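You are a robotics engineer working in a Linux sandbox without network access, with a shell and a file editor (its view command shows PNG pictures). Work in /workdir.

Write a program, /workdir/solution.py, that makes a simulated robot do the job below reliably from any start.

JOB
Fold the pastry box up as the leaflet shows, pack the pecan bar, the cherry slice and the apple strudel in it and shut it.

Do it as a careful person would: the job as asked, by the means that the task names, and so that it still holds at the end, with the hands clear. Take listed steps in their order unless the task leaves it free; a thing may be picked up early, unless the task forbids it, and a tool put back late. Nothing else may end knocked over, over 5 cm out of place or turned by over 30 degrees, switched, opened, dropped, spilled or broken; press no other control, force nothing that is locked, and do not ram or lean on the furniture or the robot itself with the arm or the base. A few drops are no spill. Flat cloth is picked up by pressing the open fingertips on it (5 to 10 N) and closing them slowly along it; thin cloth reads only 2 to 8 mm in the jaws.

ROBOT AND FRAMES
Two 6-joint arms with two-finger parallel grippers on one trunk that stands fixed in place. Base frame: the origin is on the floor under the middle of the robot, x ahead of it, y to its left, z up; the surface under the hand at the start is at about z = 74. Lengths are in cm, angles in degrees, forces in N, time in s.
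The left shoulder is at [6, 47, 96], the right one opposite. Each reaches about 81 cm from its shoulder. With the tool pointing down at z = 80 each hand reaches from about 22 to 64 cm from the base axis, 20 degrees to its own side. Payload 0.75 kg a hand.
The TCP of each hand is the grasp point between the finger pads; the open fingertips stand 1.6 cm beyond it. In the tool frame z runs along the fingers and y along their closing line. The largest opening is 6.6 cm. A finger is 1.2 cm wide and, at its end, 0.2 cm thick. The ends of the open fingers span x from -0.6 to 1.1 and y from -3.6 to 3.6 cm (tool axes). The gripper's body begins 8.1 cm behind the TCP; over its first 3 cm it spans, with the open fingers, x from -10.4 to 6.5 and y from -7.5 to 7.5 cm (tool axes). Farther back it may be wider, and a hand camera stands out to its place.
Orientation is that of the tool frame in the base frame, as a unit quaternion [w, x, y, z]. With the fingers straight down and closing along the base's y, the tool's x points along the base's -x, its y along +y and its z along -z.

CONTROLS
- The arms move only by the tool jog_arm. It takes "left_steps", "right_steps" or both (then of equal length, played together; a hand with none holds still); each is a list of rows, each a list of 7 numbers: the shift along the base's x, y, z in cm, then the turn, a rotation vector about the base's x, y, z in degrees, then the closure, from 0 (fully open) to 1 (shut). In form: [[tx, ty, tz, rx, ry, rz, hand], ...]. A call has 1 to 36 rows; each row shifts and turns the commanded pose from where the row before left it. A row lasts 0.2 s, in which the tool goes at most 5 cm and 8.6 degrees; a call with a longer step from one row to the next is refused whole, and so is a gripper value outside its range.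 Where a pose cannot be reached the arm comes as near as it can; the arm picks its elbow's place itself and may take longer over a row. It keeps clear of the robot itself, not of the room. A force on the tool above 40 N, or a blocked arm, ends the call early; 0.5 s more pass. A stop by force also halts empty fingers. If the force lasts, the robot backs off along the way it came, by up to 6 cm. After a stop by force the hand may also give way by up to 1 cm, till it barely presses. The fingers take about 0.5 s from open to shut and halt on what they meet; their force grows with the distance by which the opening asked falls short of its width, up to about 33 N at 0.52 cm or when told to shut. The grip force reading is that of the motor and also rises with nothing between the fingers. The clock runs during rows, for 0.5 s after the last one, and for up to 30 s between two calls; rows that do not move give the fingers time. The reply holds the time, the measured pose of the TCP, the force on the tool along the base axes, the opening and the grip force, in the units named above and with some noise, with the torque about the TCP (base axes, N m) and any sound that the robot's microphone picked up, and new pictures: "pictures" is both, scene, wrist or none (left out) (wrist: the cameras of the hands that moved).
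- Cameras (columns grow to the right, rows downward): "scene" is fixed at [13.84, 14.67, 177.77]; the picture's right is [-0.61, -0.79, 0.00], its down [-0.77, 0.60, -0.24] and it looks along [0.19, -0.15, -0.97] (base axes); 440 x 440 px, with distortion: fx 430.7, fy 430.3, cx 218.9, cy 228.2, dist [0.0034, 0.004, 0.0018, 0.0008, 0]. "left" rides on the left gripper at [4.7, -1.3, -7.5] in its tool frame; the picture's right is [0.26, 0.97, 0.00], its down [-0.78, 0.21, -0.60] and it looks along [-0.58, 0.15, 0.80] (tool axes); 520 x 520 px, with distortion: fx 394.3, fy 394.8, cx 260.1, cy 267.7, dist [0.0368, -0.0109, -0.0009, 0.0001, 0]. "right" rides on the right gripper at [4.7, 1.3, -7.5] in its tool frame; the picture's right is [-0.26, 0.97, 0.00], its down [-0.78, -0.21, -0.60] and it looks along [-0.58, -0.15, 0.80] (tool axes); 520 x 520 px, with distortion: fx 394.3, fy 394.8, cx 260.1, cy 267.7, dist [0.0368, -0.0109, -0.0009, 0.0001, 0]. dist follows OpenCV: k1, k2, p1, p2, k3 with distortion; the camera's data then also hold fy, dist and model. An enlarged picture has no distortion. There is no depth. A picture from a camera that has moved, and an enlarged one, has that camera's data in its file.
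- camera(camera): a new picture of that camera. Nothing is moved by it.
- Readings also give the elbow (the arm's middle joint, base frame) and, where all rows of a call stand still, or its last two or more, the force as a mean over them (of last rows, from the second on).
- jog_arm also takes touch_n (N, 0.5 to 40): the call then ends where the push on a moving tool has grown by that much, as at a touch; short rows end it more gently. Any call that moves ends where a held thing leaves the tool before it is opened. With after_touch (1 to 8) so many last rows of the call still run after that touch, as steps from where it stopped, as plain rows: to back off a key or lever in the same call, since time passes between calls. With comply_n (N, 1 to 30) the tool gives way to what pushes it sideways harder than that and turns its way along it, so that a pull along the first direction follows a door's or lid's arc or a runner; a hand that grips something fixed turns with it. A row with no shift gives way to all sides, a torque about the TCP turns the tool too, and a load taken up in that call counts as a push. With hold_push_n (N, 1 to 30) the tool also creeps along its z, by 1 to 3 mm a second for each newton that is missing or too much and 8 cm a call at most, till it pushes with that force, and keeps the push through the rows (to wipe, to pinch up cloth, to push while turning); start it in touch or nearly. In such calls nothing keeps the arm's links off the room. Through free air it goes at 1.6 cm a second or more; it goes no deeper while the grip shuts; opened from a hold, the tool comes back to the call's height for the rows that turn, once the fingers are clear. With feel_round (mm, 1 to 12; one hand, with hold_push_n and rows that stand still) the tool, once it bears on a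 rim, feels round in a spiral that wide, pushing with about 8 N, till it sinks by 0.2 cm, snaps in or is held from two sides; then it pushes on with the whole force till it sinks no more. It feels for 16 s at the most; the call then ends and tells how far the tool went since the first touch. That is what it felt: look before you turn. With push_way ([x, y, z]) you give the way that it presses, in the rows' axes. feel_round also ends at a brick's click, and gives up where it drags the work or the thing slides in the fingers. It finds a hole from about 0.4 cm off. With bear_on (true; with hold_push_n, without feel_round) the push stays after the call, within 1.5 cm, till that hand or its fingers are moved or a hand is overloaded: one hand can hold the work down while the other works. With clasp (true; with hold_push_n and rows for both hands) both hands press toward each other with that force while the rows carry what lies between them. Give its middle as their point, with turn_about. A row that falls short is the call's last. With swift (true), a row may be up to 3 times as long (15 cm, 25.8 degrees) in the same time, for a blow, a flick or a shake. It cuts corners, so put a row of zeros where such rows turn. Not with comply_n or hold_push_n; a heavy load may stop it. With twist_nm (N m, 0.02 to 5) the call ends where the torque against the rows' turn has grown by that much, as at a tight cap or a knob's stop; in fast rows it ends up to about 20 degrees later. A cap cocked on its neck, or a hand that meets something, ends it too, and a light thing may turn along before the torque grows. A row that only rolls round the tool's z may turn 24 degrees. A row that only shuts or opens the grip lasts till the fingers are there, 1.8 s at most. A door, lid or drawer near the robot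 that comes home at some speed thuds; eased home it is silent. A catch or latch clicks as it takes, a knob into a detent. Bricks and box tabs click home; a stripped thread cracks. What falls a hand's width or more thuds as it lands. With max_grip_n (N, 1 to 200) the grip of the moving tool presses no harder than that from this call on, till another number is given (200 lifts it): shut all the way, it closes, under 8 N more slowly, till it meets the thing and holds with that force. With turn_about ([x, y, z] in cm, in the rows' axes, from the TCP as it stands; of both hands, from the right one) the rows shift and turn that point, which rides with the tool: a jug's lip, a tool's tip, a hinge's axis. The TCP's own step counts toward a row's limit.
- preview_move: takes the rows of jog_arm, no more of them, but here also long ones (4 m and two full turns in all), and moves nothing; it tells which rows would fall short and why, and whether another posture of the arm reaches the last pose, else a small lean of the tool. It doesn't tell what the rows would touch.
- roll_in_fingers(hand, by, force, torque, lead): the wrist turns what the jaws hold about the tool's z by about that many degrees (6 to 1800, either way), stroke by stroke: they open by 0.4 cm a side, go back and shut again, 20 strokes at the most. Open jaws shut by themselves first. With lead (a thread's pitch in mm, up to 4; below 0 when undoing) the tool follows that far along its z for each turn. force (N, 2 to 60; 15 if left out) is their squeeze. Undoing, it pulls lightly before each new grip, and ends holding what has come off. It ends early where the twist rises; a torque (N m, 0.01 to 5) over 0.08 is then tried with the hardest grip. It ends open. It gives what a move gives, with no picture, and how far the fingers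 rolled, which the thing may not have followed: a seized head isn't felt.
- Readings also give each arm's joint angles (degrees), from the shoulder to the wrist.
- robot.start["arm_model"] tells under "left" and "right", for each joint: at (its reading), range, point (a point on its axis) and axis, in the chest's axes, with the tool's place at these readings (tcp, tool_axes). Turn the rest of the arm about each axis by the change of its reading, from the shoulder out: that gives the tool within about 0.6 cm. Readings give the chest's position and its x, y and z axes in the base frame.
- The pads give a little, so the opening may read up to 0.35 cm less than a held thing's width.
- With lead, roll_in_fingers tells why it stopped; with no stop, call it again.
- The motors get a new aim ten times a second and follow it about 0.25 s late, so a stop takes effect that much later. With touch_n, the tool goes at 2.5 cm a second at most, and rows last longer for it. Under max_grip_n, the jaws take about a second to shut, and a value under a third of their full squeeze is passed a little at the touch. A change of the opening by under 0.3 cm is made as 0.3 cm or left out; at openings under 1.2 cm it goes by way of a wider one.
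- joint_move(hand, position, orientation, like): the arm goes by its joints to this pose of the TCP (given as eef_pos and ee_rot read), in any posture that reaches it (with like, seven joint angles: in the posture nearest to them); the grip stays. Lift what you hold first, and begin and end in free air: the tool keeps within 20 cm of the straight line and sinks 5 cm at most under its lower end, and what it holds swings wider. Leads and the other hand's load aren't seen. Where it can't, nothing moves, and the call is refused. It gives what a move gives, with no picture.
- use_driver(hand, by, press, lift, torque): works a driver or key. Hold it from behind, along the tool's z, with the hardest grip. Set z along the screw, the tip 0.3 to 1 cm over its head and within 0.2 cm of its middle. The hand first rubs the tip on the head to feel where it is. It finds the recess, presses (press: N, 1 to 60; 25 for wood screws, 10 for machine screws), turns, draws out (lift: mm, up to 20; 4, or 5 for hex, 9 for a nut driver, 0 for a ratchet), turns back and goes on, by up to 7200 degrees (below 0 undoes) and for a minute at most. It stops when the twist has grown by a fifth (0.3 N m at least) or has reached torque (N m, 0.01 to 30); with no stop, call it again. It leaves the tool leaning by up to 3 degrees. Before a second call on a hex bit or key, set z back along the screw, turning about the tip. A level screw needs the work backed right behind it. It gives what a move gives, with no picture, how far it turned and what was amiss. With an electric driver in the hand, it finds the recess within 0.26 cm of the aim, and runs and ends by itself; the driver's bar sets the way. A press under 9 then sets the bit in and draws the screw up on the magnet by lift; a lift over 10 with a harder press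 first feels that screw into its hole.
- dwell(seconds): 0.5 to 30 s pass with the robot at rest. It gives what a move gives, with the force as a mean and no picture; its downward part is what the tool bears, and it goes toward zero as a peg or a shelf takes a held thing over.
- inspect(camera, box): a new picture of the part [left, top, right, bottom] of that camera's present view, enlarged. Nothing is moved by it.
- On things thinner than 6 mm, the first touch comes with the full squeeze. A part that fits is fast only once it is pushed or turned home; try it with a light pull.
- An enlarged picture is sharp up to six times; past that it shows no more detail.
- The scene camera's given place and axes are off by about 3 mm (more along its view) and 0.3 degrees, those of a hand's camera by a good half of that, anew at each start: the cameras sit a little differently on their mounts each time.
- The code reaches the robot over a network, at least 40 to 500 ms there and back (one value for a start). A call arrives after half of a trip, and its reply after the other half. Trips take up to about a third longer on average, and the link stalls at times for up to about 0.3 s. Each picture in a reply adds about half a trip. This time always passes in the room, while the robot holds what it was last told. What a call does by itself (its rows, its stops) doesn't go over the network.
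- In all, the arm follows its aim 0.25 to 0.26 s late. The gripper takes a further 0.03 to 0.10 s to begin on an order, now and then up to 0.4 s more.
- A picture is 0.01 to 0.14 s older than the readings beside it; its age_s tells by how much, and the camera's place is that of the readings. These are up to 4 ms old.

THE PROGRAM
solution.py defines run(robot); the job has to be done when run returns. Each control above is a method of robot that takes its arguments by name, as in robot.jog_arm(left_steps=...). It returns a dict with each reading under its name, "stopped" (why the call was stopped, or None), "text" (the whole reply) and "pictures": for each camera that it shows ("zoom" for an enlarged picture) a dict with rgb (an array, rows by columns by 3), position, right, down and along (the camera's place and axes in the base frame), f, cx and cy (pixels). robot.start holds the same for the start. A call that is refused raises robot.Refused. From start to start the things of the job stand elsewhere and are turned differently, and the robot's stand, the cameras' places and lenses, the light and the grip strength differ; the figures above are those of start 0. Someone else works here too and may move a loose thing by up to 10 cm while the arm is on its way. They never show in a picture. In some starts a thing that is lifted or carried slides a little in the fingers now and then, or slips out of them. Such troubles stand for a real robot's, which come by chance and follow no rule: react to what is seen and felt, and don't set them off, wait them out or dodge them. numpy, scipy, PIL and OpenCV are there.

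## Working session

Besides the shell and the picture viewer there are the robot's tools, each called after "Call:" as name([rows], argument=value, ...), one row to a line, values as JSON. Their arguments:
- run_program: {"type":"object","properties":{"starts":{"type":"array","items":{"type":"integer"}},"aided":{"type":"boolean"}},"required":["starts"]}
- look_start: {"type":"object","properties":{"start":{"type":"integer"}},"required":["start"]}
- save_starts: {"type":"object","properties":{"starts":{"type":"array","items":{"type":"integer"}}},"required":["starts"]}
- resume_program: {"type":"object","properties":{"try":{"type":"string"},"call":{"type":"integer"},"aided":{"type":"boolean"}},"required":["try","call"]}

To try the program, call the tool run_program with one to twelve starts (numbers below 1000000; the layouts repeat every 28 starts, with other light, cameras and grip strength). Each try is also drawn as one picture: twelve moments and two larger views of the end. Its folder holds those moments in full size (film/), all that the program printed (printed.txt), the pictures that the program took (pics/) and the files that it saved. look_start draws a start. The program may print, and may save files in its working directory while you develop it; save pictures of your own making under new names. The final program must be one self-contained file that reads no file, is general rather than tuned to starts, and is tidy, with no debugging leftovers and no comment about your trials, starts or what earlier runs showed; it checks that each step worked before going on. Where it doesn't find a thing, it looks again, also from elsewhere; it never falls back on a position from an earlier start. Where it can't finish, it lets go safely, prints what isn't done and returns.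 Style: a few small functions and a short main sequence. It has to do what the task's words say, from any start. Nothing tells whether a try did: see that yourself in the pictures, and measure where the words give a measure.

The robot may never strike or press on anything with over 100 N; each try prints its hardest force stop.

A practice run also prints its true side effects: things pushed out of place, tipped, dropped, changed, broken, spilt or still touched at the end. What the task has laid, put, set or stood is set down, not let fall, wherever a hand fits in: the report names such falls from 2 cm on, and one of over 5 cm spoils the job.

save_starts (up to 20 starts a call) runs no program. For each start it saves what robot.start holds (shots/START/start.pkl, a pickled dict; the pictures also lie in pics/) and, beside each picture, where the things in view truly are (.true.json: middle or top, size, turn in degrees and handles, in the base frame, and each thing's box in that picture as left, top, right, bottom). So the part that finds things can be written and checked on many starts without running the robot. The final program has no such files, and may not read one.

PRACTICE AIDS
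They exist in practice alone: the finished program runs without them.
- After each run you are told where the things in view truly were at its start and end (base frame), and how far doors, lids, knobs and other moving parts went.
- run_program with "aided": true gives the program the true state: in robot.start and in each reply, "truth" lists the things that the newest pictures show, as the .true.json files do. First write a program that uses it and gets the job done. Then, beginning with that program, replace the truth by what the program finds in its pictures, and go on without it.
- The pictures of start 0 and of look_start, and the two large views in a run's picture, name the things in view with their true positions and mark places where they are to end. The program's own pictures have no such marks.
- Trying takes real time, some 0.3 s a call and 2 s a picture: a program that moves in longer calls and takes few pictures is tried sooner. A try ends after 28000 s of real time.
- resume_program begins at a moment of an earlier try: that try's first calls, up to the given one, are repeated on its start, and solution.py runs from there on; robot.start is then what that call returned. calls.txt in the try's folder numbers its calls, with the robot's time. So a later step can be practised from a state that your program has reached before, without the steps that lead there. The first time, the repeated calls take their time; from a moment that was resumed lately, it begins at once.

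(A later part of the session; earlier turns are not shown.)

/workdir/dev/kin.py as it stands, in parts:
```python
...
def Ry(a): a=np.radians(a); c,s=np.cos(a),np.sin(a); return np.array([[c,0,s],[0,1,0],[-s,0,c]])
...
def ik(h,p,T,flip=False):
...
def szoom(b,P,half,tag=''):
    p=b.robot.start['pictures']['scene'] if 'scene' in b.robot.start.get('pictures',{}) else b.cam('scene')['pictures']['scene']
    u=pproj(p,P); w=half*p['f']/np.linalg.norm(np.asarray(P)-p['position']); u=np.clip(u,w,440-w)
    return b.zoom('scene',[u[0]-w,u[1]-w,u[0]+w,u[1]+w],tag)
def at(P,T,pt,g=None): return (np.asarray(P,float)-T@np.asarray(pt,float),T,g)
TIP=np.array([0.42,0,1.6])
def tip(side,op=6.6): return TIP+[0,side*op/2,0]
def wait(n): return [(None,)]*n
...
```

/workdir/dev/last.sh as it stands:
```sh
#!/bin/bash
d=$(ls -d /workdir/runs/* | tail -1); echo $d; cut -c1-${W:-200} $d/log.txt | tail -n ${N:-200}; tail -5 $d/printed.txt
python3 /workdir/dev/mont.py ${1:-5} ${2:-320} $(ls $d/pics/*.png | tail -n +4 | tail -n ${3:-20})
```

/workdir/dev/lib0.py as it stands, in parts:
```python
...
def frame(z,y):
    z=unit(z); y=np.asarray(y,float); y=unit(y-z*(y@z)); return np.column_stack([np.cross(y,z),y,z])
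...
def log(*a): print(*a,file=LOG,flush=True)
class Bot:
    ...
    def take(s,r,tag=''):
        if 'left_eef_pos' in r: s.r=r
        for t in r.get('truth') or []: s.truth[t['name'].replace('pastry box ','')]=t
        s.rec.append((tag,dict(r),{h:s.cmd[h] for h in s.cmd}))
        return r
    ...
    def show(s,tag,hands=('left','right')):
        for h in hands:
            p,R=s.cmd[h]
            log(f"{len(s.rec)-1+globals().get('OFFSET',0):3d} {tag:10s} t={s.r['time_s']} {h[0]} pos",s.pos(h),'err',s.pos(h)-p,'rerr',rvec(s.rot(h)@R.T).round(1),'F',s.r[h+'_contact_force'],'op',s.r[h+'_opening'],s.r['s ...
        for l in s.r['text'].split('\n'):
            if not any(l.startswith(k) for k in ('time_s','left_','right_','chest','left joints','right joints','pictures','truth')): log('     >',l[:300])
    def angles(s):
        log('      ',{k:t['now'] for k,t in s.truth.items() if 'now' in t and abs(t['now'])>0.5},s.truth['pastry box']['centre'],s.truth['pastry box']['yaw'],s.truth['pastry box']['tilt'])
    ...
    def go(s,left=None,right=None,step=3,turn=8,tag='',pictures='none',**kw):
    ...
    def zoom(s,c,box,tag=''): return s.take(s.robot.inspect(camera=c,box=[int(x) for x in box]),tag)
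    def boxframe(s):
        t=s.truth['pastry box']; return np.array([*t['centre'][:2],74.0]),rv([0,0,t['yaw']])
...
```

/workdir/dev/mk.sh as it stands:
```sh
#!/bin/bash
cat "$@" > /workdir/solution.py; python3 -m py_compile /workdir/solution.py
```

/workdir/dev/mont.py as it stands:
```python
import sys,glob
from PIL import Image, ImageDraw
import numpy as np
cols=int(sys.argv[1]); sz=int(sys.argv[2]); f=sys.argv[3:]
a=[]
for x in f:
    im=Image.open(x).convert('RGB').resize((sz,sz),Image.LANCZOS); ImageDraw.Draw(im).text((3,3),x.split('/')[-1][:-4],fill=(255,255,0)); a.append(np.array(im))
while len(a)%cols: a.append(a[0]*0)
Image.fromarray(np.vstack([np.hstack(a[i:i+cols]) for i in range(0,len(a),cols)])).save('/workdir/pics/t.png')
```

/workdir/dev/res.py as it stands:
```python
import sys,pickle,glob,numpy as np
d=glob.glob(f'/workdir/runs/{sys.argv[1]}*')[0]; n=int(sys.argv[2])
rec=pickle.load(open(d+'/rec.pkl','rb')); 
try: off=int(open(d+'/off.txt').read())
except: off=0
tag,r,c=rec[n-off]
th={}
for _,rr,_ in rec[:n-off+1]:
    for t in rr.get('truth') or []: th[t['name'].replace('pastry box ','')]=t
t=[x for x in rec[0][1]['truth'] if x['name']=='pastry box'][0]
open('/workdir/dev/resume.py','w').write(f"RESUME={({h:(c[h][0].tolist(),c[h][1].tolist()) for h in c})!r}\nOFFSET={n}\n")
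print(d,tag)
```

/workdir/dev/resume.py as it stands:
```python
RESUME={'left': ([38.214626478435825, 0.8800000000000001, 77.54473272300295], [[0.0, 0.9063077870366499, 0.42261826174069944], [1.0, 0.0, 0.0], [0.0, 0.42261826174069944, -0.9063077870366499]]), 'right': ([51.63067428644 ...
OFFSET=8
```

```bash
/workdir/dev/last.sh 6 280
```

```text
/workdir/runs/014_start26
  1 above      t=4.1 r pos [51.73 -1.1  78.54] err [-0.64 -0.45 -0.82] rerr [-1.3  0.6 -0.6] F [-10.7, -10.0, 2.7] op 0.0 
  2 down       t=7.4 r pos [52.19 -0.98 76.38] err [0.52 0.87 1.72] rerr [ 1.4 -1.9 -1.2] F [10.3, 10.1, 9.7] op 0.0 
       {} [46.6, 1.5, 74.1] 0.0 0
variant 10 0 0 1.8 1.5
  3 above      t=10.5 l pos [34.43  1.48 79.49] err [-0.14  0.4   0.34] rerr [0.2 1.8 0.1] F [-1.9, 4.3, 2.7] op 6.6 
  4 slide      t=15.1 l pos [36.04  0.25 76.23] err [-2.43 -0.83  0.58] rerr [ 0.4  2.5 -3.2] F [-15.1, 14.6, 13.0] op 6.6 
       {} [46.5, 1.5, 74.1] 0.0 0
  6 lift       t=16.8 l pos [37.95  1.98 77.44] err [-0.52  0.9  -1.71] rerr [1.7 2.9 0.1] F [0.9, -0.4, -5.0] op 6.6 
       {} [46.6, 1.5, 74.1] -1.0 0
variant 10 10 0 1.8 1.5
  7 above      t=18.0 l pos [34.08  1.21 79.37] err [-0.49  0.23  0.33] rerr [-0.2  1.7 -0.3] F [-5.7, 12.6, 1.0] op 6.6 
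  8 slide      t=22.6 l pos [35.89 -0.08 76.08] err [-2.58 -0.99  0.54] rerr [ 0.4  2.6 -3.4] F [-14.8, 16.5, 12.5] op 6.6 
       {} [46.6, 1.5, 74.1] -1.0 0
 10 lift       t=24.3 l pos [37.99  1.7  77.13] err [-0.48  0.79 -1.91] rerr [1.8 2.9 0.1] F [1.1, -0.7, -5.5] op 6.6 
       {} [46.8, 1.5, 74.1] -1.0 0
variant 10 -10 0 1.8 1.5
 11 above      t=25.8 l pos [34.4   2.14 78.16] err [-0.37  0.42 -1.03] rerr [ 1.5  2.1 -0.4] F [5.9, -10.6, -4.4] op 6.6 
 12 slide      t=30.3 l pos [35.78  0.71 76.44] err [-2.89 -0.94  0.75] rerr [ 0.4  2.3 -3.4] F [-16.2, 14.3, 15.4] op 6.6 
       {} [46.7, 1.4, 74.1] -1.0 0
 14 lift       t=32.0 l pos [38.06  2.41 77.63] err [-0.61  0.76 -1.56] rerr [ 1.4  2.7 -0. ] F [0.2, -0.3, -6.0] op 6.6 
       {} [46.9, 1.5, 74.1] -2.0 0
variant 25 10 15 1.8 1.5
 15 above      t=33.6 l pos [33.99  2.06 79.87] err [-0.39  0.31  0.14] rerr [-0.4  1.6 -0.3] F [-5.1, 10.9, 2.1] op 6.6 
 16 slide      t=38.2 l pos [36.17  0.84 76.63] err [-2.11 -0.77  0.4 ] rerr [ 0.2  2.  -2.6] F [-10.9, 14.8, 9.2] op 6.6 
       {} [46.9, 1.5, 74.1] -2.0 0
 18 lift       t=39.9 l pos [37.99  2.42 77.99] err [-0.29  0.81 -1.74] rerr [1.3 2.4 0.3] F [0.4, -1.5, -5.7] op 6.6 
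       {} [46.9, 1.5, 74.1] -2.0 0
variant 25 -10 -15 1.8 1.5
 19 above      t=41.7 l pos [33.85  1.98 78.81] err [-0.32  0.48 -1.06] rerr [ 1.8  1.9 -0.4] F [4.1, -9.7, -4.8] op 6.6 
 20 slide      t=46.3 l pos [35.57  0.43 77.08] err [-2.49 -0.94  0.71] rerr [ 0.5  2.1 -2.8] F [-15.0, 13.9, 15.6] op 6.6 
       {} [46.9, 1.5, 74.1] -2.0 0
 22 lift       t=48.0 l pos [37.65  2.17 78.36] err [-0.41  0.8  -1.51] rerr [ 2.   2.6 -0.5] F [0.7, -1.3, -6.2] op 6.6 
       {} [47.0, 1.5, 74.1] -3.0 0
variant 25 10 -15 1.8 1.5
 23 above      t=49.4 l pos [33.76  1.07 80.  ] err [-0.26  0.26  0.27] rerr [ 0.2  1.8 -0.3] F [-3.8, 9.8, 1.0] op 6.6 
 24 slide      t=54.0 l pos [35.96  0.02 76.67] err [-1.96 -0.59  0.44] rerr [ 0.5  1.9 -2.1] F [-10.7, 12.1, 7.3] op 6.6 
       {} [47.0, 1.5, 74.1] -3.0 0
 26 lift       t=55.7 l pos [37.65  1.47 78.03] err [-0.27  0.86 -1.7 ] rerr [ 2.2  2.4 -0.1] F [2.1, -1.9, -5.8] op 6.6 
       {} [47.0, 1.5, 74.1] -3.0 0
variant 45 0 0 1.8 1.5
 27 above      t=57.4 l pos [33.12  2.19 79.59] err [-0.1   0.32 -0.87] rerr [ 1.4  2.3 -0.7] F [2.9, -9.4, -5.8] op 6.6 
 28 slide      t=62.0 l pos [35.53  1.27 77.15] err [-1.59 -0.39  0.19] rerr [ 0.6  1.8 -1.8] F [-8.5, 9.0, 5.8] op 6.6 
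       {} [47.0, 1.5, 74.1] -3.0 0
 30 lift       t=63.6 l pos [36.94  2.3  79.07] err [-0.18  0.64 -1.39] rerr [ 1.8  2.2 -0.5] F [0.9, -3.1, -6.6] op 6.6 
       {} [47.0, 1.5, 74.1] -3.0 0
```

```bash
cd /workdir/dev; cat >> kin.py <<'E'
def jmove(b,h,p,T,tag='jm'):
    q=ik(h,p,T); x,y,z,w=Rot.from_matrix(T).as_quat()
    r=b.robot.joint_move(hand=h,position=[float(v) for v in p],orientation=[float(w),float(x),float(y),float(z)],like=[float(v) for v in (q[0],q[1],0,*q[2:])])
    b.cmd[h]=(np.array(p,float),T); b.take(r,tag); b.show(tag,[h])
def G(op): return float(np.clip(1-op/6.6,0,1))
E
cat > e2.py <<'E'
def main(b):
    c,R=b.boxframe(); W=lambda x,y,z: c+R@[x,y,z]
    T0=frame([0,0,-1],[1,0,0])
    T=Ry(-4)@T0
    jmove(b,'left',*at(W(-13.6,0,5),T,tip(-1))[:2])
    b.go(left=[at(W(-13.6,0,1),T,tip(-1))],step=1,tag='above',pictures='wrist')
    b.go(left=[at(W(-13.6,0,-1),T,tip(-1))]+wait(2),step=0.5,tag='down',pictures='wrist'); b.angles(); szoom(b,W(-10,0,1),6)
    P=b.cmd['left'][0]+T@tip(1)
    for op,a in ((6.0,-4),(5.6,-4),(5.3,0),(5.0,5),(4.7,10),(4.4,18),(4.0,26)):
        T=Ry(a)@T0
        b.go(left=[at(P,T,tip(1,op),G(op))]+wait(2),step=0.5,turn=2,tag='pinch',pictures='wrist'); b.angles(); log('   grip',b.r['left_grip_force'],b.r['left_torque'])
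    szoom(b,W(-10,0,1),8)
    b.go(left=[(None,None,0)]+wait(3),tag='open',pictures='wrist'); b.angles()
    b.take(b.robot.dwell(seconds=10)); b.angles()
E
./mk.sh lib0.py kin.py e2.py
```

```text
(no output)
```

Call:
run_program(starts=[26], aided=true)

```text
start 26: the program ran to its end; ended at 32 s after 14 calls; force stops 1, the hardest at 40 N; side effects: bake box is still touched; picture: runs/015_start26/film.png
truly, at the start (base frame, cm): pastry box middle [46.4, 1.3, 74.1], turned 0.0 degrees; pecan bar middle [56.6, -30.7, 75.6], turned 162.0 degrees; pastry box inside top [46.4, 1.5, 74.3], turned 0.0 degrees; cherry slice middle [49.5, -28.5, 75.5], turned 162.0 degrees; apple strudel middle [42.4, -26.4, 75.8], turned 160.0 degrees; pastry box left side middle [35.7, 1.3, 74.1], turned to 0.0 degrees (shut 90.0, open 0.0); pastry box left back ear middle [35.8, 12.4, 74.1], turned to 0.0 degrees (shut 90.0, open 0.0); pastry box back wall middle [46.4, 12.5, 74.1], turned to -0.0 degrees (shut 90.0, open 0.0); pastry box left front ear middle [35.8, -10.1, 74.1], turned to -0.0 degrees (shut 90.0, open 0.0); pastry box left lid wing middle [36.7, 23.5, 74.1], turned to 0.0 degrees (shut 90.0, open 0.0); pastry box front wall middle [46.4, -9.8, 74.1], turned to -0.0 degrees (shut 90.0, open 0.0); baking tray middle [49.5, -28.5, 74.5], turned 163.0 degrees; pastry box wall top middle [46.4, -12.4, 74.1], turned to -0.0 degrees (shut 90.0, open 0.0); pastry box lid middle [46.4, 23.2, 74.1], turned to 0.0 degrees (shut 90.0, open 0.0); pastry box right side middle [57.1, 1.3, 74.1], turned to 0.0 degrees (shut 90.0, open 0.0); pastry box inner wall middle [46.4, -15.0, 74.1], turned to -0.0 degrees (shut 90.0, open 0.0)
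truly, at the end (base frame, cm): pastry box middle [47.4, 1.2, 74.1], turned 1.0 degrees; pecan bar middle [56.6, -30.7, 75.6], turned 162.0 degrees; pastry box inside top [47.4, 1.4, 74.3], turned 1.0 degrees; cherry slice middle [49.5, -28.5, 75.5], turned 162.0 degrees; apple strudel middle [42.4, -26.4, 75.8], turned 160.0 degrees; pastry box left side middle [36.8, 1.0, 74.2], turned to 1.4 degrees (shut 90.0, open 0.0); pastry box left front ear middle [37.0, -10.4, 74.2], turned to 0.0 degrees (shut 90.0, open 0.0); pastry box left back ear middle [36.6, 12.1, 74.2], turned to 0.0 degrees (shut 90.0, open 0.0); pastry box front wall middle [47.7, -9.9, 74.2], turned to 0.0 degrees (shut 90.0, open 0.0); pastry box back wall middle [47.2, 12.4, 74.2], turned to 0.0 degrees (shut 90.0, open 0.0); pastry box wall top middle [47.7, -12.5, 74.2], turned to -0.0 degrees (shut 90.0, open 0.0); pastry box inner wall middle [47.8, -15.1, 74.2], turned to -0.0 degrees (shut 90.0, open 0.0); pastry box right side middle [58.1, 1.5, 74.2], turned to 0.0 degrees (shut 90.0, open 0.0); pastry box left lid wing middle [37.3, 23.2, 74.2], turned to 0.0 degrees (shut 90.0, open 0.0); pastry box right front ear middle [58.3, -9.9, 74.2], turned to 0.0 degrees (shut 90.0, open 0.0); pastry box right back ear middle [57.8, 12.6, 74.2], turned to 0.0 degrees (shut 90.0, open 0.0)
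truly, parts that move: pastry box left side turns from 90 (shut) to 0 (open) degrees: 0 at the start, 0 to 1.4 on the way, 1.4 at the end; pastry box left back ear turns from 90 (shut) to 0 (open) degrees: 0 at the start, 0 to 0 on the way, 0 at the end; pastry box back wall turns from 90 (shut) to 0 (open) degrees: -0 at the start, -0 to -0 on the way, 0 at the end; pastry box left front ear turns from 90 (shut) to 0 (open) degrees: -0 at the start, -0 to -0 on the way, 0 at the end; pastry box left lid wing turns from 90 (shut) to 0 (open) degrees: 0 at the start, 0 to 0 on the way, 0 at the end; pastry box front wall turns from 90 (shut) to 0 (open) degrees: -0 at the start, -0 to -0 on the way, 0 at the end; pastry box wall top turns from 90 (shut) to 0 (open) degrees: -0 at the start, -0 to -0 on the way, -0 at the end; pastry box lid turns from 90 (shut) to 0 (open) degrees: 0 at the start, 0 to 0 on the way, 0 at the end
```

```bash
/workdir/dev/last.sh 6 280
```

```text
/workdir/runs/015_start26
  1 jm         t=1.9 l pos [35.95  1.04 80.46] err [-0.03  0.16 -0.37] rerr [0.5 0.3 0.6] F [0.9, -1.3, 3.1] op 6.6 
  2 above      t=3.5 l pos [35.85  1.18 76.37] err [-0.13  0.3  -0.46] rerr [0.7 0.4 0.3] F [0.6, 0.9, 2.9] op 6.6 
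  3 down       t=5.6 l pos [35.92  1.01 76.04] err [-0.06  0.13  1.21] rerr [ 0.3  0.2 -1.3] F [-6.3, 11.7, 25.8] op 6.6 
       {} [46.4, 1.3, 74.1] 0.0 0
  5 pinch      t=7.4 l pos [35.7   0.93 76.  ] err [-0.58  0.05  1.15] rerr [ 0.4  0.4 -2.4] F [-12.7, 21.5, 27.4] op 6.11 
       {} [46.4, 1.3, 74.1] 0.0 0
   grip 3.9 [0.12, 0.81, -0.48]
  6 pinch      t=8.5 l pos [35.47  0.9  76.02] err [-1.01  0.02  1.16] rerr [ 0.9  0.7 -3.5] F [2.6, -5.2, 5.2] op 5.67 stopped in row 2 (left hand): the force on the tool passed its limit at 40 N (th
     > stops so far: 1, the hardest at 40 N
     > stopped in row 2 (left hand): the force on the tool passed its limit at 40 N (the readings are from after the stop); the commanded pose is now the measured one
       {} [46.4, 1.3, 74.1] 0.0 0
   grip 1.5 [0.03, 0.16, -0.14]
  7 pinch      t=10.6 l pos [36.41  0.57 75.89] err [-0.32 -0.31  0.83] rerr [-0.5 -0.3 -0.3] F [-9.0, 12.5, 8.5] op 5.28 
     > stops so far: 1, the hardest at 40 N
       {} [46.7, 1.3, 74.1] 0.0 0
   grip 1.0 [-0.13, 0.01, -0.13]
  8 pinch      t=12.4 l pos [36.73  0.31 76.2 ] err [-0.3  -0.57  0.93] rerr [-0.7 -0.7  0.6] F [-7.6, 8.9, 6.2] op 4.94 
     > stops so far: 1, the hardest at 40 N
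       {'left side': 1.4} [47.0, 1.2, 74.1] 1.0 0
   grip 0.0 [-0.07, -0.31, 0.01]
  9 pinch      t=14.3 l pos [37.03  0.24 76.44] err [-0.32 -0.64  1.  ] rerr [-0.8 -0.6  0.6] F [-10.3, 13.0, 9.4] op 4.6 
     > stops so far: 1, the hardest at 40 N
       {'left side': 1.4} [46.9, 1.2, 74.1] 1.0 0
   grip 0.2 [-0.14, -0.37, 0.03]
 10 pinch      t=16.9 l pos [37.48  0.06 76.85] err [-0.31 -0.82  1.19] rerr [-0.9 -0.8  0.8] F [6.4, -9.2, 11.8] op 4.42 
     > stops so far: 1, the hardest at 40 N
       {'left side': 1.4} [47.0, 1.2, 74.1] 1.0 0
   grip 0.0 [0.32, -0.15, -0.04]
 11 pinch      t=18.9 l pos [37.63  0.34 76.91] err [-0.66 -0.54  1.13] rerr [-1.9 -6.9  0.8] F [-3.9, 3.3, 6.2] op 4.0 
     > stops so far: 1, the hardest at 40 N
       {'left side': 1.4} [46.9, 1.4, 74.1] 1.0 0
   grip 0.1 [-0.18, -0.4, -0.04]
 13 open       t=21.2 l pos [37.1   0.1  77.29] err [-1.19 -0.78  1.51] rerr [-1.4 -6.2  0.7] F [-10.9, 10.3, 11.3] op 6.5 
     > stops so far: 1, the hardest at 40 N
       {'left side': 1.4} [47.4, 1.3, 74.1] 1.0 0
       {'left side': 1.4} [47.4, 1.2, 74.1] 1.0 0
```

View /workdir/pics/t.png

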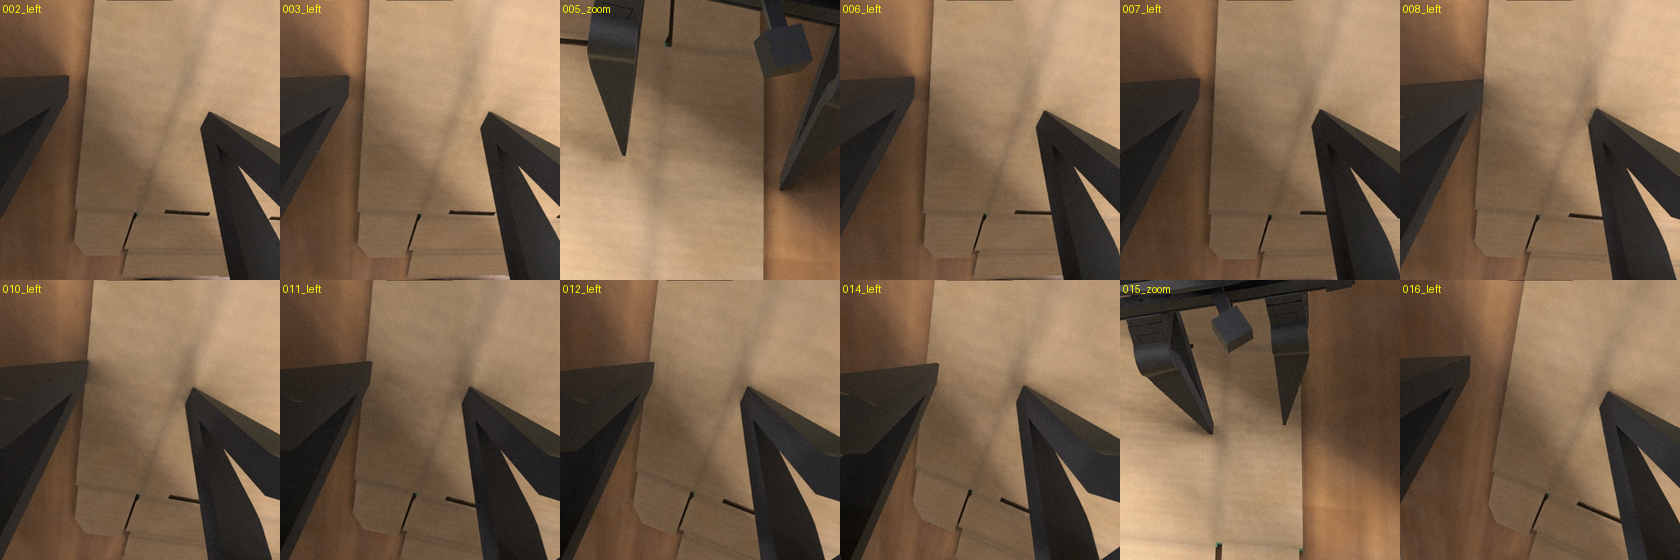

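```bash
cd /workdir/dev; cat > e2.py <<'E'
def main(b):
    c,R=b.boxframe(); W=lambda x,y,z: c+R@[x,y,z]
    T0=frame([0,0,-1],[1,0,0])
    T=Ry(2)@T0
    jmove(b,'left',*at(W(-9.8,0,5),T,TIP)[:2])
    b.go(left=[at(W(-9.8,0,1.5),T,TIP)],step=1,tag='above',pictures='wrist')
    for a in (2,1,0,-1,-2,-3):
        T=Ry(a)@T0
        b.go(left=[at(W(-9.8,0,-0.3),T,TIP)]+wait(2),step=0.5,tag=f'down{a}'); log('   grip',b.r['left_grip_force'],b.r['left_torque'])
    b.zoom('left',[60,90,200,230])
    b.go(left=[(None,None,G(5.0))]+wait(5),max_grip_n=6,tag='close');b.angles(); log('   grip',b.r['left_grip_force'],b.r['left_torque'])
    b.zoom('left',[100,90,240,230])
    P=b.cmd['left'][0]+T@tip(1,5.8)
    for a in (-1,1,3,5,8,12,18):
        T=Ry(a)@T0
        b.go(left=[at(P,T,tip(1,5.8),G(4.4))],step=0.5,turn=1,tag='pinch'); b.angles(); log('   grip',b.r['left_grip_force'],b.r['left_torque'])
        b.zoom('left',[100,90,240,230])
    szoom(b,W(-10,0,1),8)
    b.go(left=[(None,None,0)]+wait(3),tag='open',pictures='wrist'); b.angles()
    b.take(b.robot.dwell(seconds=10)); b.angles()
E
./mk.sh lib0.py kin.py e2.py
```

```text
(no output)
```

Call:
run_program(starts=[26], aided=true)

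```text
start 26: the program ran to its end; ended at 41 s after 28 calls; force stops 0; side effects: bake box is still touched; bake box left side is still touched; picture: runs/016_start26/film.png
truly, at the start (base frame, cm): pastry box middle [46.4, 1.3, 74.1], turned 0.0 degrees; pecan bar middle [56.6, -30.7, 75.6], turned 162.0 degrees; pastry box inside top [46.4, 1.5, 74.3], turned 0.0 degrees; cherry slice middle [49.5, -28.5, 75.5], turned 162.0 degrees; apple strudel middle [42.4, -26.4, 75.8], turned 160.0 degrees; pastry box left side middle [35.7, 1.3, 74.1], turned to 0.0 degrees (shut 90.0, open 0.0); pastry box left back ear middle [35.8, 12.4, 74.1], turned to 0.0 degrees (shut 90.0, open 0.0); pastry box back wall middle [46.4, 12.5, 74.1], turned to -0.0 degrees (shut 90.0, open 0.0); pastry box left front ear middle [35.8, -10.1, 74.1], turned to -0.0 degrees (shut 90.0, open 0.0); pastry box left lid wing middle [36.7, 23.5, 74.1], turned to 0.0 degrees (shut 90.0, open 0.0); pastry box front wall middle [46.4, -9.8, 74.1], turned to -0.0 degrees (shut 90.0, open 0.0); baking tray middle [49.5, -28.5, 74.5], turned 163.0 degrees; pastry box wall top middle [46.4, -12.4, 74.1], turned to -0.0 degrees (shut 90.0, open 0.0); pastry box lid middle [46.4, 23.2, 74.1], turned to 0.0 degrees (shut 90.0, open 0.0); pastry box right side middle [57.1, 1.3, 74.1], turned to 0.0 degrees (shut 90.0, open 0.0); pastry box inner wall middle [46.4, -15.0, 74.1], turned to -0.0 degrees (shut 90.0, open 0.0)
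truly, at the end (base frame, cm): pastry box middle [47.4, 0.9, 74.1], turned 0.0 degrees; pecan bar middle [56.7, -30.8, 75.6], turned 163.0 degrees; pastry box inside top [47.4, 1.0, 74.3], turned 0.0 degrees; cherry slice middle [49.6, -28.7, 75.5], turned 163.0 degrees; apple strudel middle [42.5, -26.6, 75.8], turned 161.0 degrees; pastry box left side middle [36.7, 0.9, 74.1], turned to 0.0 degrees (shut 90.0, open 0.0); pastry box left front ear middle [36.7, -10.5, 74.2], turned to 0.0 degrees (shut 90.0, open 0.0); pastry box left back ear middle [36.8, 12.0, 74.2], turned to 0.1 degrees (shut 90.0, open 0.0); pastry box front wall middle [47.3, -10.3, 74.2], turned to 0.0 degrees (shut 90.0, open 0.0); pastry box back wall middle [47.4, 12.0, 74.2], turned to 0.0 degrees (shut 90.0, open 0.0); pastry box wall top middle [47.3, -12.9, 74.2], turned to -0.0 degrees (shut 90.0, open 0.0); pastry box inner wall middle [47.3, -15.4, 74.2], turned to 0.0 degrees (shut 90.0, open 0.0); pastry box right side middle [58.0, 0.8, 74.2], turned to 0.0 degrees (shut 90.0, open 0.0); pastry box left lid wing middle [37.8, 23.0, 74.2], turned to 0.0 degrees (shut 90.0, open 0.0); pastry box right front ear middle [58.0, -10.6, 74.2], turned to -0.0 degrees (shut 90.0, open 0.0); pastry box right back ear middle [58.1, 11.9, 74.2], turned to 0.0 degrees (shut 90.0, open 0.0)
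truly, parts that move: pastry box left side turns from 90 (shut) to 0 (open) degrees: 0 at the start, 0 to 0 on the way, 0 at the end; pastry box left back ear turns from 90 (shut) to 0 (open) degrees: 0 at the start, 0 to 0.1 on the way, 0.1 at the end; pastry box back wall turns from 90 (shut) to 0 (open) degrees: -0 at the start, -0 to -0 on the way, 0 at the end; pastry box left front ear turns from 90 (shut) to 0 (open) degrees: -0 at the start, -0 to -0 on the way, 0 at the end; pastry box left lid wing turns from 90 (shut) to 0 (open) degrees: 0 at the start, 0 to 0 on the way, 0 at the end; pastry box front wall turns from 90 (shut) to 0 (open) degrees: -0 at the start, -0 to -0 on the way, 0 at the end; pastry box wall top turns from 90 (shut) to 0 (open) degrees: -0 at the start, -0 to -0 on the way, -0 at the end; pastry box lid turns from 90 (shut) to 0 (open) degrees: 0 at the start, 0 to 0 on the way, 0 at the end
```

```bash
/workdir/dev/last.sh 6 280
```

```text
/workdir/runs/016_start26
  1 jm         t=2.0 l pos [36.64  1.12 80.21] err [-0.02  0.24 -0.39] rerr [0.6 0.5 0.4] F [1.0, -1.3, 3.1] op 6.6 
  2 above      t=3.5 l pos [36.58  1.17 76.73] err [-0.08  0.29 -0.37] rerr [0.6 0.5 0.4] F [0.8, -1.4, 2.1] op 6.6 
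  3 down2      t=5.6 l pos [36.73  1.03 76.02] err [0.07 0.15 0.72] rerr [ 0.4 -0.1  1.1] F [-4.3, 7.0, 17.3] op 6.53 
   grip 0.0 [0.3, -0.3, 0.19]
  4 down1      t=6.9 l pos [36.82  0.88 75.97] err [ 0.19 -0.    0.67] rerr [0.1 0.2 1.5] F [0.2, -0.2, 17.7] op 6.53 
   grip 0.1 [0.34, -0.39, 0.19]
  5 down0      t=8.4 l pos [36.8   0.85 75.9 ] err [ 0.2  -0.03  0.6 ] rerr [0.  0.2 0. ] F [3.8, -4.3, 17.9] op 6.6 
   grip 0.0 [0.32, 0.65, -0.06]
  6 down-1     t=9.7 l pos [36.78  0.84 75.94] err [ 0.21 -0.04  0.64] rerr [-0.3  0.2 -0.7] F [3.7, -5.4, 16.2] op 6.6 
   grip 0.1 [0.24, 0.76, -0.14]
  7 down-2     t=11.1 l pos [36.77  0.83 75.99] err [ 0.23 -0.05  0.69] rerr [-0.5  0.2 -0.7] F [2.0, -3.6, 16.4] op 6.6 
   grip 0.2 [0.29, 0.84, -0.14]
  8 down-3     t=12.4 l pos [36.72  0.84 76.05] err [ 0.2  -0.04  0.75] rerr [-0.2  0.  -0.9] F [3.9, -2.6, 17.5] op 6.6 
   grip 0.1 [0.29, 0.81, -0.19]
 10 close      t=15.7 l pos [35.92  0.81 75.94] err [-0.6  -0.07  0.64] rerr [ 0.3  0.5 -1.9] F [-1.9, 2.3, 20.2] op 4.99 
       {} [46.6, 1.1, 74.2] 0.0 0
   grip 2.9 [0.3, 0.85, -0.23]
 12 pinch      t=17.2 l pos [35.72  0.77 75.86] err [-0.85 -0.11  0.46] rerr [ 0.8  0.2 -1.9] F [-12.0, 15.4, 17.8] op 4.45 
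       {} [46.6, 1.1, 74.1] 0.0 0
   grip 2.8 [-0.03, 0.12, -0.26]
 14 pinch      t=18.8 l pos [36.06  0.5  75.95] err [-0.56 -0.38  0.45] rerr [-0.  -0.4 -0.2] F [-9.4, 11.0, 14.4] op 4.32 
       {} [46.8, 1.0, 74.2] 0.0 0
   grip 0.0 [-0.13, -0.46, 0.07]
 16 pinch      t=20.3 l pos [36.11  0.47 76.05] err [-0.57 -0.41  0.45] rerr [-0.  -0.2 -0.3] F [-8.8, 11.7, 12.9] op 4.32 
       {} [46.8, 1.0, 74.2] 0.0 0
   grip 0.0 [-0.1, -0.5, 0.0]
 18 pinch      t=22.0 l pos [36.21  0.4  76.19] err [-0.54 -0.48  0.49] rerr [-0.  -0.1 -0.6] F [-4.0, 3.7, 13.6] op 4.29 
       {} [46.8, 1.0, 74.2] 0.0 0
   grip 0.2 [0.2, -0.22, 0.0]
 20 pinch      t=23.7 l pos [36.3   0.37 76.34] err [-0.55 -0.51  0.5 ] rerr [-0.4 -0.2 -0.5] F [-8.6, 9.4, 14.1] op 4.29 
       {} [46.8, 1.0, 74.2] 0.0 0
   grip 0.0 [-0.11, -0.48, -0.01]
 22 pinch      t=25.6 l pos [36.44  0.32 76.54] err [-0.55 -0.56  0.52] rerr [-0.4 -0.5 -0.7] F [-8.3, 7.7, 13.6] op 4.32 
       {} [46.8, 0.9, 74.2] 0.0 0
   grip 0.1 [-0.08, -0.46, -0.01]
 24 pinch      t=27.9 l pos [36.7   0.26 76.82] err [-0.53 -0.62  0.55] rerr [-0.8 -0.5 -0.4] F [-8.9, 8.4, 12.7] op 4.29 
       {} [46.8, 0.9, 74.2] 0.0 0
   grip 0.0 [-0.11, -0.48, 0.05]
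 27 open       t=30.3 l pos [36.15 -0.1  77.11] err [-1.08 -0.98  0.84] rerr [-0.7  0.2 -0.7] F [-9.6, 8.5, 16.8] op 6.47 
       {} [47.3, 0.9, 74.1] 0.0 0
       {} [47.4, 0.9, 74.1] 0.0 0
```

View /workdir/pics/t.png

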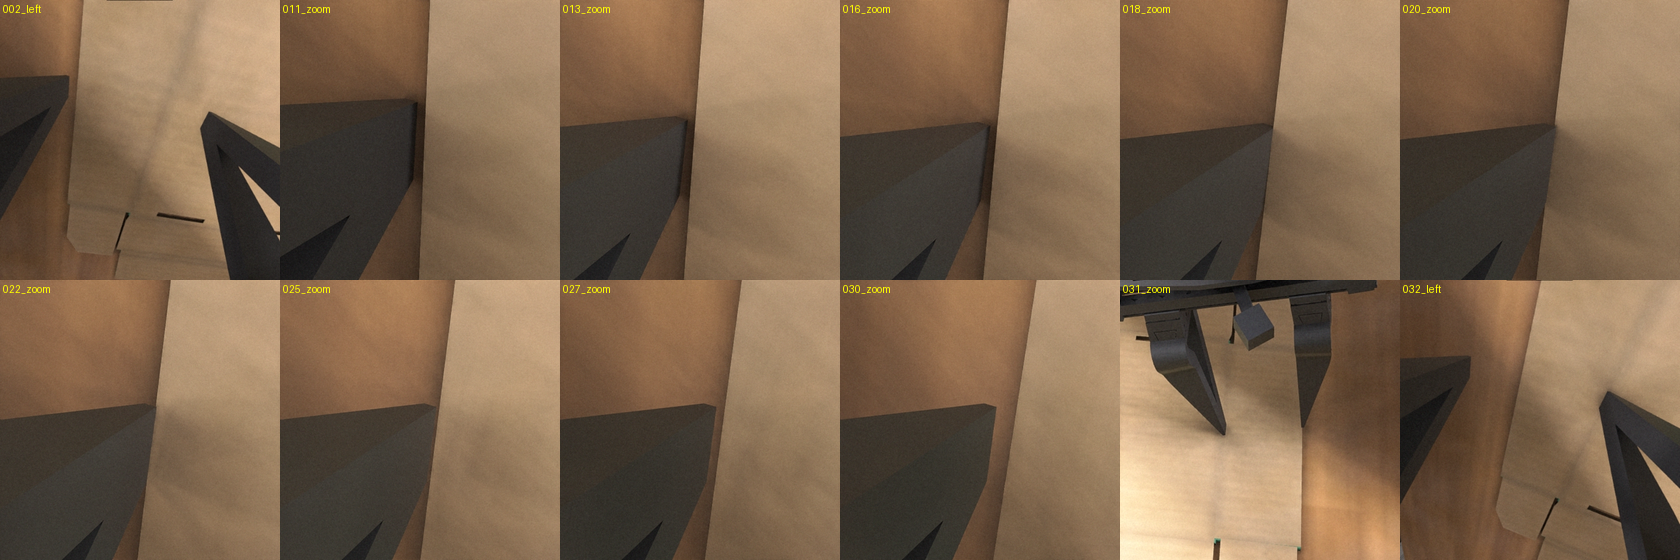

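```bash
cd /workdir/dev; python3 res.py 016 4; cat > e3.py <<'E'
def main(b):
    T0=frame([0,0,-1],[1,0,0]); T=b.cmd['left'][1]
    b.go(left=[(None,None,G(5.2))]+wait(5),max_grip_n=8,tag='close');b.angles(); log('   grip',b.r['left_grip_force'],b.r['left_torque'])
    b.zoom('left',[100,90,240,230])
    P=b.cmd['left'][0]+T@tip(1,5.8)
    for a in (2,3,4,6,8,12,18,25):
        T=Ry(a)@T0
        b.go(left=[at(P,T,tip(1,5.8),G(5.0))],step=0.5,turn=1,tag='pinch'); b.angles(); log('   grip',b.r['left_grip_force'],b.r['left_torque'])
        b.zoom('left',[100,90,240,230])
    szoom(b,[36.4,1.3,75],8)
    b.go(left=[(None,None,0)]+wait(3),tag='open',pictures='wrist'); b.angles()
    b.take(b.robot.dwell(seconds=10)); b.angles()
E
./mk.sh lib0.py kin.py resume.py e3.py
```

```text
/workdir/runs/016_start26 down1
```

Call:
resume_program(try="016_start26", call=4, aided=true)

```text
start 26: the program ran to its end; ended at 41 s after 22 calls; force stops 0; side effects: bake box is still touched; picture: runs/017_start26/film.png
truly, at the start (base frame, cm): pastry box middle [46.4, 1.3, 74.1], turned 0.0 degrees; pecan bar middle [56.6, -30.7, 75.6], turned 162.0 degrees; pastry box inside top [46.4, 1.5, 74.3], turned 0.0 degrees; cherry slice middle [49.5, -28.5, 75.5], turned 162.0 degrees; apple strudel middle [42.4, -26.4, 75.8], turned 160.0 degrees; pastry box left side middle [35.7, 1.3, 74.1], turned to 0.0 degrees (shut 90.0, open 0.0); pastry box left back ear middle [35.8, 12.4, 74.1], turned to 0.0 degrees (shut 90.0, open 0.0); pastry box back wall middle [46.4, 12.5, 74.1], turned to -0.0 degrees (shut 90.0, open 0.0); pastry box left front ear middle [35.8, -10.1, 74.1], turned to -0.0 degrees (shut 90.0, open 0.0); pastry box left lid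 wing middle [36.7, 23.5, 74.1], turned to 0.0 degrees (shut 90.0, open 0.0); pastry box front wall middle [46.4, -9.8, 74.1], turned to -0.0 degrees (shut 90.0, open 0.0); baking tray middle [49.5, -28.5, 74.5], turned 163.0 degrees; pastry box wall top middle [46.4, -12.4, 74.1], turned to -0.0 degrees (shut 90.0, open 0.0); pastry box lid middle [46.4, 23.2, 74.1], turned to 0.0 degrees (shut 90.0, open 0.0); pastry box right side middle [57.1, 1.3, 74.1], turned to 0.0 degrees (shut 90.0, open 0.0); pastry box inner wall middle [46.4, -15.0, 74.1], turned to -0.0 degrees (shut 90.0, open 0.0)
truly, at the end (base frame, cm): pastry box middle [46.2, 1.3, 74.1], turned 0.0 degrees; pecan bar middle [56.7, -30.8, 75.6], turned 163.0 degrees; pastry box inside top [46.2, 1.5, 74.3], turned 0.0 degrees; cherry slice middle [49.6, -28.7, 75.5], turned 163.0 degrees; apple strudel middle [42.5, -26.6, 75.8], turned 161.0 degrees; pastry box left side middle [35.6, 1.4, 74.2], turned to 0.1 degrees (shut 90.0, open 0.0); pastry box left front ear middle [35.5, -10.0, 74.2], turned to 0.0 degrees (shut 90.0, open 0.0); pastry box left back ear middle [35.7, 12.5, 74.2], turned to 0.1 degrees (shut 90.0, open 0.0); pastry box front wall middle [46.2, -9.8, 74.2], turned to 0.0 degrees (shut 90.0, open 0.0); pastry box back wall middle [46.3, 12.5, 74.2], turned to 0.0 degrees (shut 90.0, open 0.0); pastry box wall top middle [46.2, -12.4, 74.2], turned to 0.0 degrees (shut 90.0, open 0.0); pastry box inner wall middle [46.2, -15.0, 74.2], turned to 0.0 degrees (shut 90.0, open 0.0); pastry box right side middle [56.9, 1.3, 74.2], turned to 0.0 degrees (shut 90.0, open 0.0); pastry box left lid wing middle [36.7, 23.5, 74.2], turned to 0.0 degrees (shut 90.0, open 0.0); pastry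 box right front ear middle [56.8, -10.1, 74.2], turned to 0.0 degrees (shut 90.0, open 0.0); pastry box right back ear middle [56.9, 12.4, 74.2], turned to 0.0 degrees (shut 90.0, open 0.0)
truly, parts that move: pastry box left side turns from 90 (shut) to 0 (open) degrees: 0 at the start, 0 to 8.7 on the way, 0.1 at the end; pastry box left back ear turns from 90 (shut) to 0 (open) degrees: 0 at the start, 0 to 0.1 on the way, 0.1 at the end; pastry box back wall turns from 90 (shut) to 0 (open) degrees: -0 at the start, -0 to -0 on the way, 0 at the end; pastry box left front ear turns from 90 (shut) to 0 (open) degrees: -0 at the start, -0 to -0 on the way, 0 at the end; pastry box left lid wing turns from 90 (shut) to 0 (open) degrees: 0 at the start, 0 to 0 on the way, 0 at the end; pastry box front wall turns from 90 (shut) to 0 (open) degrees: -0 at the start, -0 to -0 on the way, 0 at the end; pastry box wall top turns from 90 (shut) to 0 (open) degrees: -0 at the start, -0 to -0 on the way, 0 at the end; pastry box lid turns from 90 (shut) to 0 (open) degrees: 0 at the start, 0 to 0 on the way, 0 at the end
```

```bash
/workdir/dev/last.sh 6 280
```

```text
/workdir/runs/017_start26
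  5 close      t=13.7 l pos [36.91  0.9  75.93] err [0.28 0.02 0.63] rerr [-0.2 -0.2  1.3] F [1.6, -0.6, 17.1] op 6.32 
       {} [46.6, 1.1, 74.1] 0.0 0
   grip 8.8 [0.29, 0.03, 0.17]
  7 pinch      t=15.2 l pos [36.92  0.9  75.97] err [0.26 0.02 0.62] rerr [-0.2 -0.8  1.1] F [-7.2, 10.4, 15.0] op 6.32 
       {'left side': 0.6} [46.6, 1.1, 74.1] 0.0 0
   grip 8.6 [-0.06, -0.67, 0.17]
  9 pinch      t=16.6 l pos [36.93  0.87 76.03] err [ 0.24 -0.01  0.63] rerr [-0.1 -0.8  1.1] F [-1.6, 5.1, 16.9] op 6.32 
       {'left side': 2.0} [46.6, 1.1, 74.1] 0.0 0
   grip 8.6 [0.25, -0.66, 0.09]
 11 pinch      t=18.0 l pos [36.97  0.84 76.12] err [ 0.25 -0.04  0.67] rerr [ 0.1 -0.8  1.1] F [-0.4, -0.2, 15.0] op 6.32 
       {'left side': 3.3} [46.6, 1.1, 74.1] 0.0 0
   grip 8.2 [0.29, -0.65, 0.13]
 13 pinch      t=19.4 l pos [37.02  0.82 76.24] err [ 0.24 -0.06  0.7 ] rerr [-0.3 -1.   1. ] F [-7.3, 10.5, 14.8] op 6.32 
       {'left side': 5.8} [46.6, 1.1, 74.1] 0.0 0
   grip 8.0 [-0.01, -0.86, 0.09]
 15 pinch      t=20.9 l pos [37.09  0.78 76.38] err [ 0.24 -0.1   0.74] rerr [-0.3 -1.   0.8] F [-7.1, 10.1, 14.0] op 6.29 
       {'left side': 8.7} [46.6, 1.1, 74.1] 0.0 0
   grip 7.3 [-0.05, -0.87, 0.13]
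 17 pinch      t=22.9 l pos [37.38  0.75 76.65] err [ 0.38 -0.13  0.83] rerr [-0.3 -0.8  0.5] F [-6.7, 9.2, 16.2] op 6.03 
       {} [46.6, 1.1, 74.1] 0.0 0
   grip 0.1 [-0.03, -0.71, 0.07]
 19 pinch      t=25.1 l pos [37.93  0.77 76.92] err [ 0.69 -0.11  0.85] rerr [-1.1 -1.1  0.3] F [-3.5, 5.0, 14.4] op 5.1 
       {} [46.4, 1.1, 74.1] 0.0 0
   grip 0.1 [-0.08, -0.66, -0.03]
 21 pinch      t=27.6 l pos [37.76  0.99 77.1 ] err [0.21 0.11 0.77] rerr [-1.5 -4.7  0.3] F [7.9, -8.0, 12.6] op 5.12 
       {} [46.1, 1.4, 74.1] 0.0 0
   grip 0.1 [0.05, -0.54, -0.11]
 25 open       t=30.4 l pos [37.26  0.92 77.33] err [-0.29  0.04  1.  ] rerr [-1.2 -4.1  0.5] F [-7.6, 9.0, 16.2] op 6.53 
       {} [46.2, 1.3, 74.1] 0.0 0
       {} [46.2, 1.3, 74.1] 0.0 0
```

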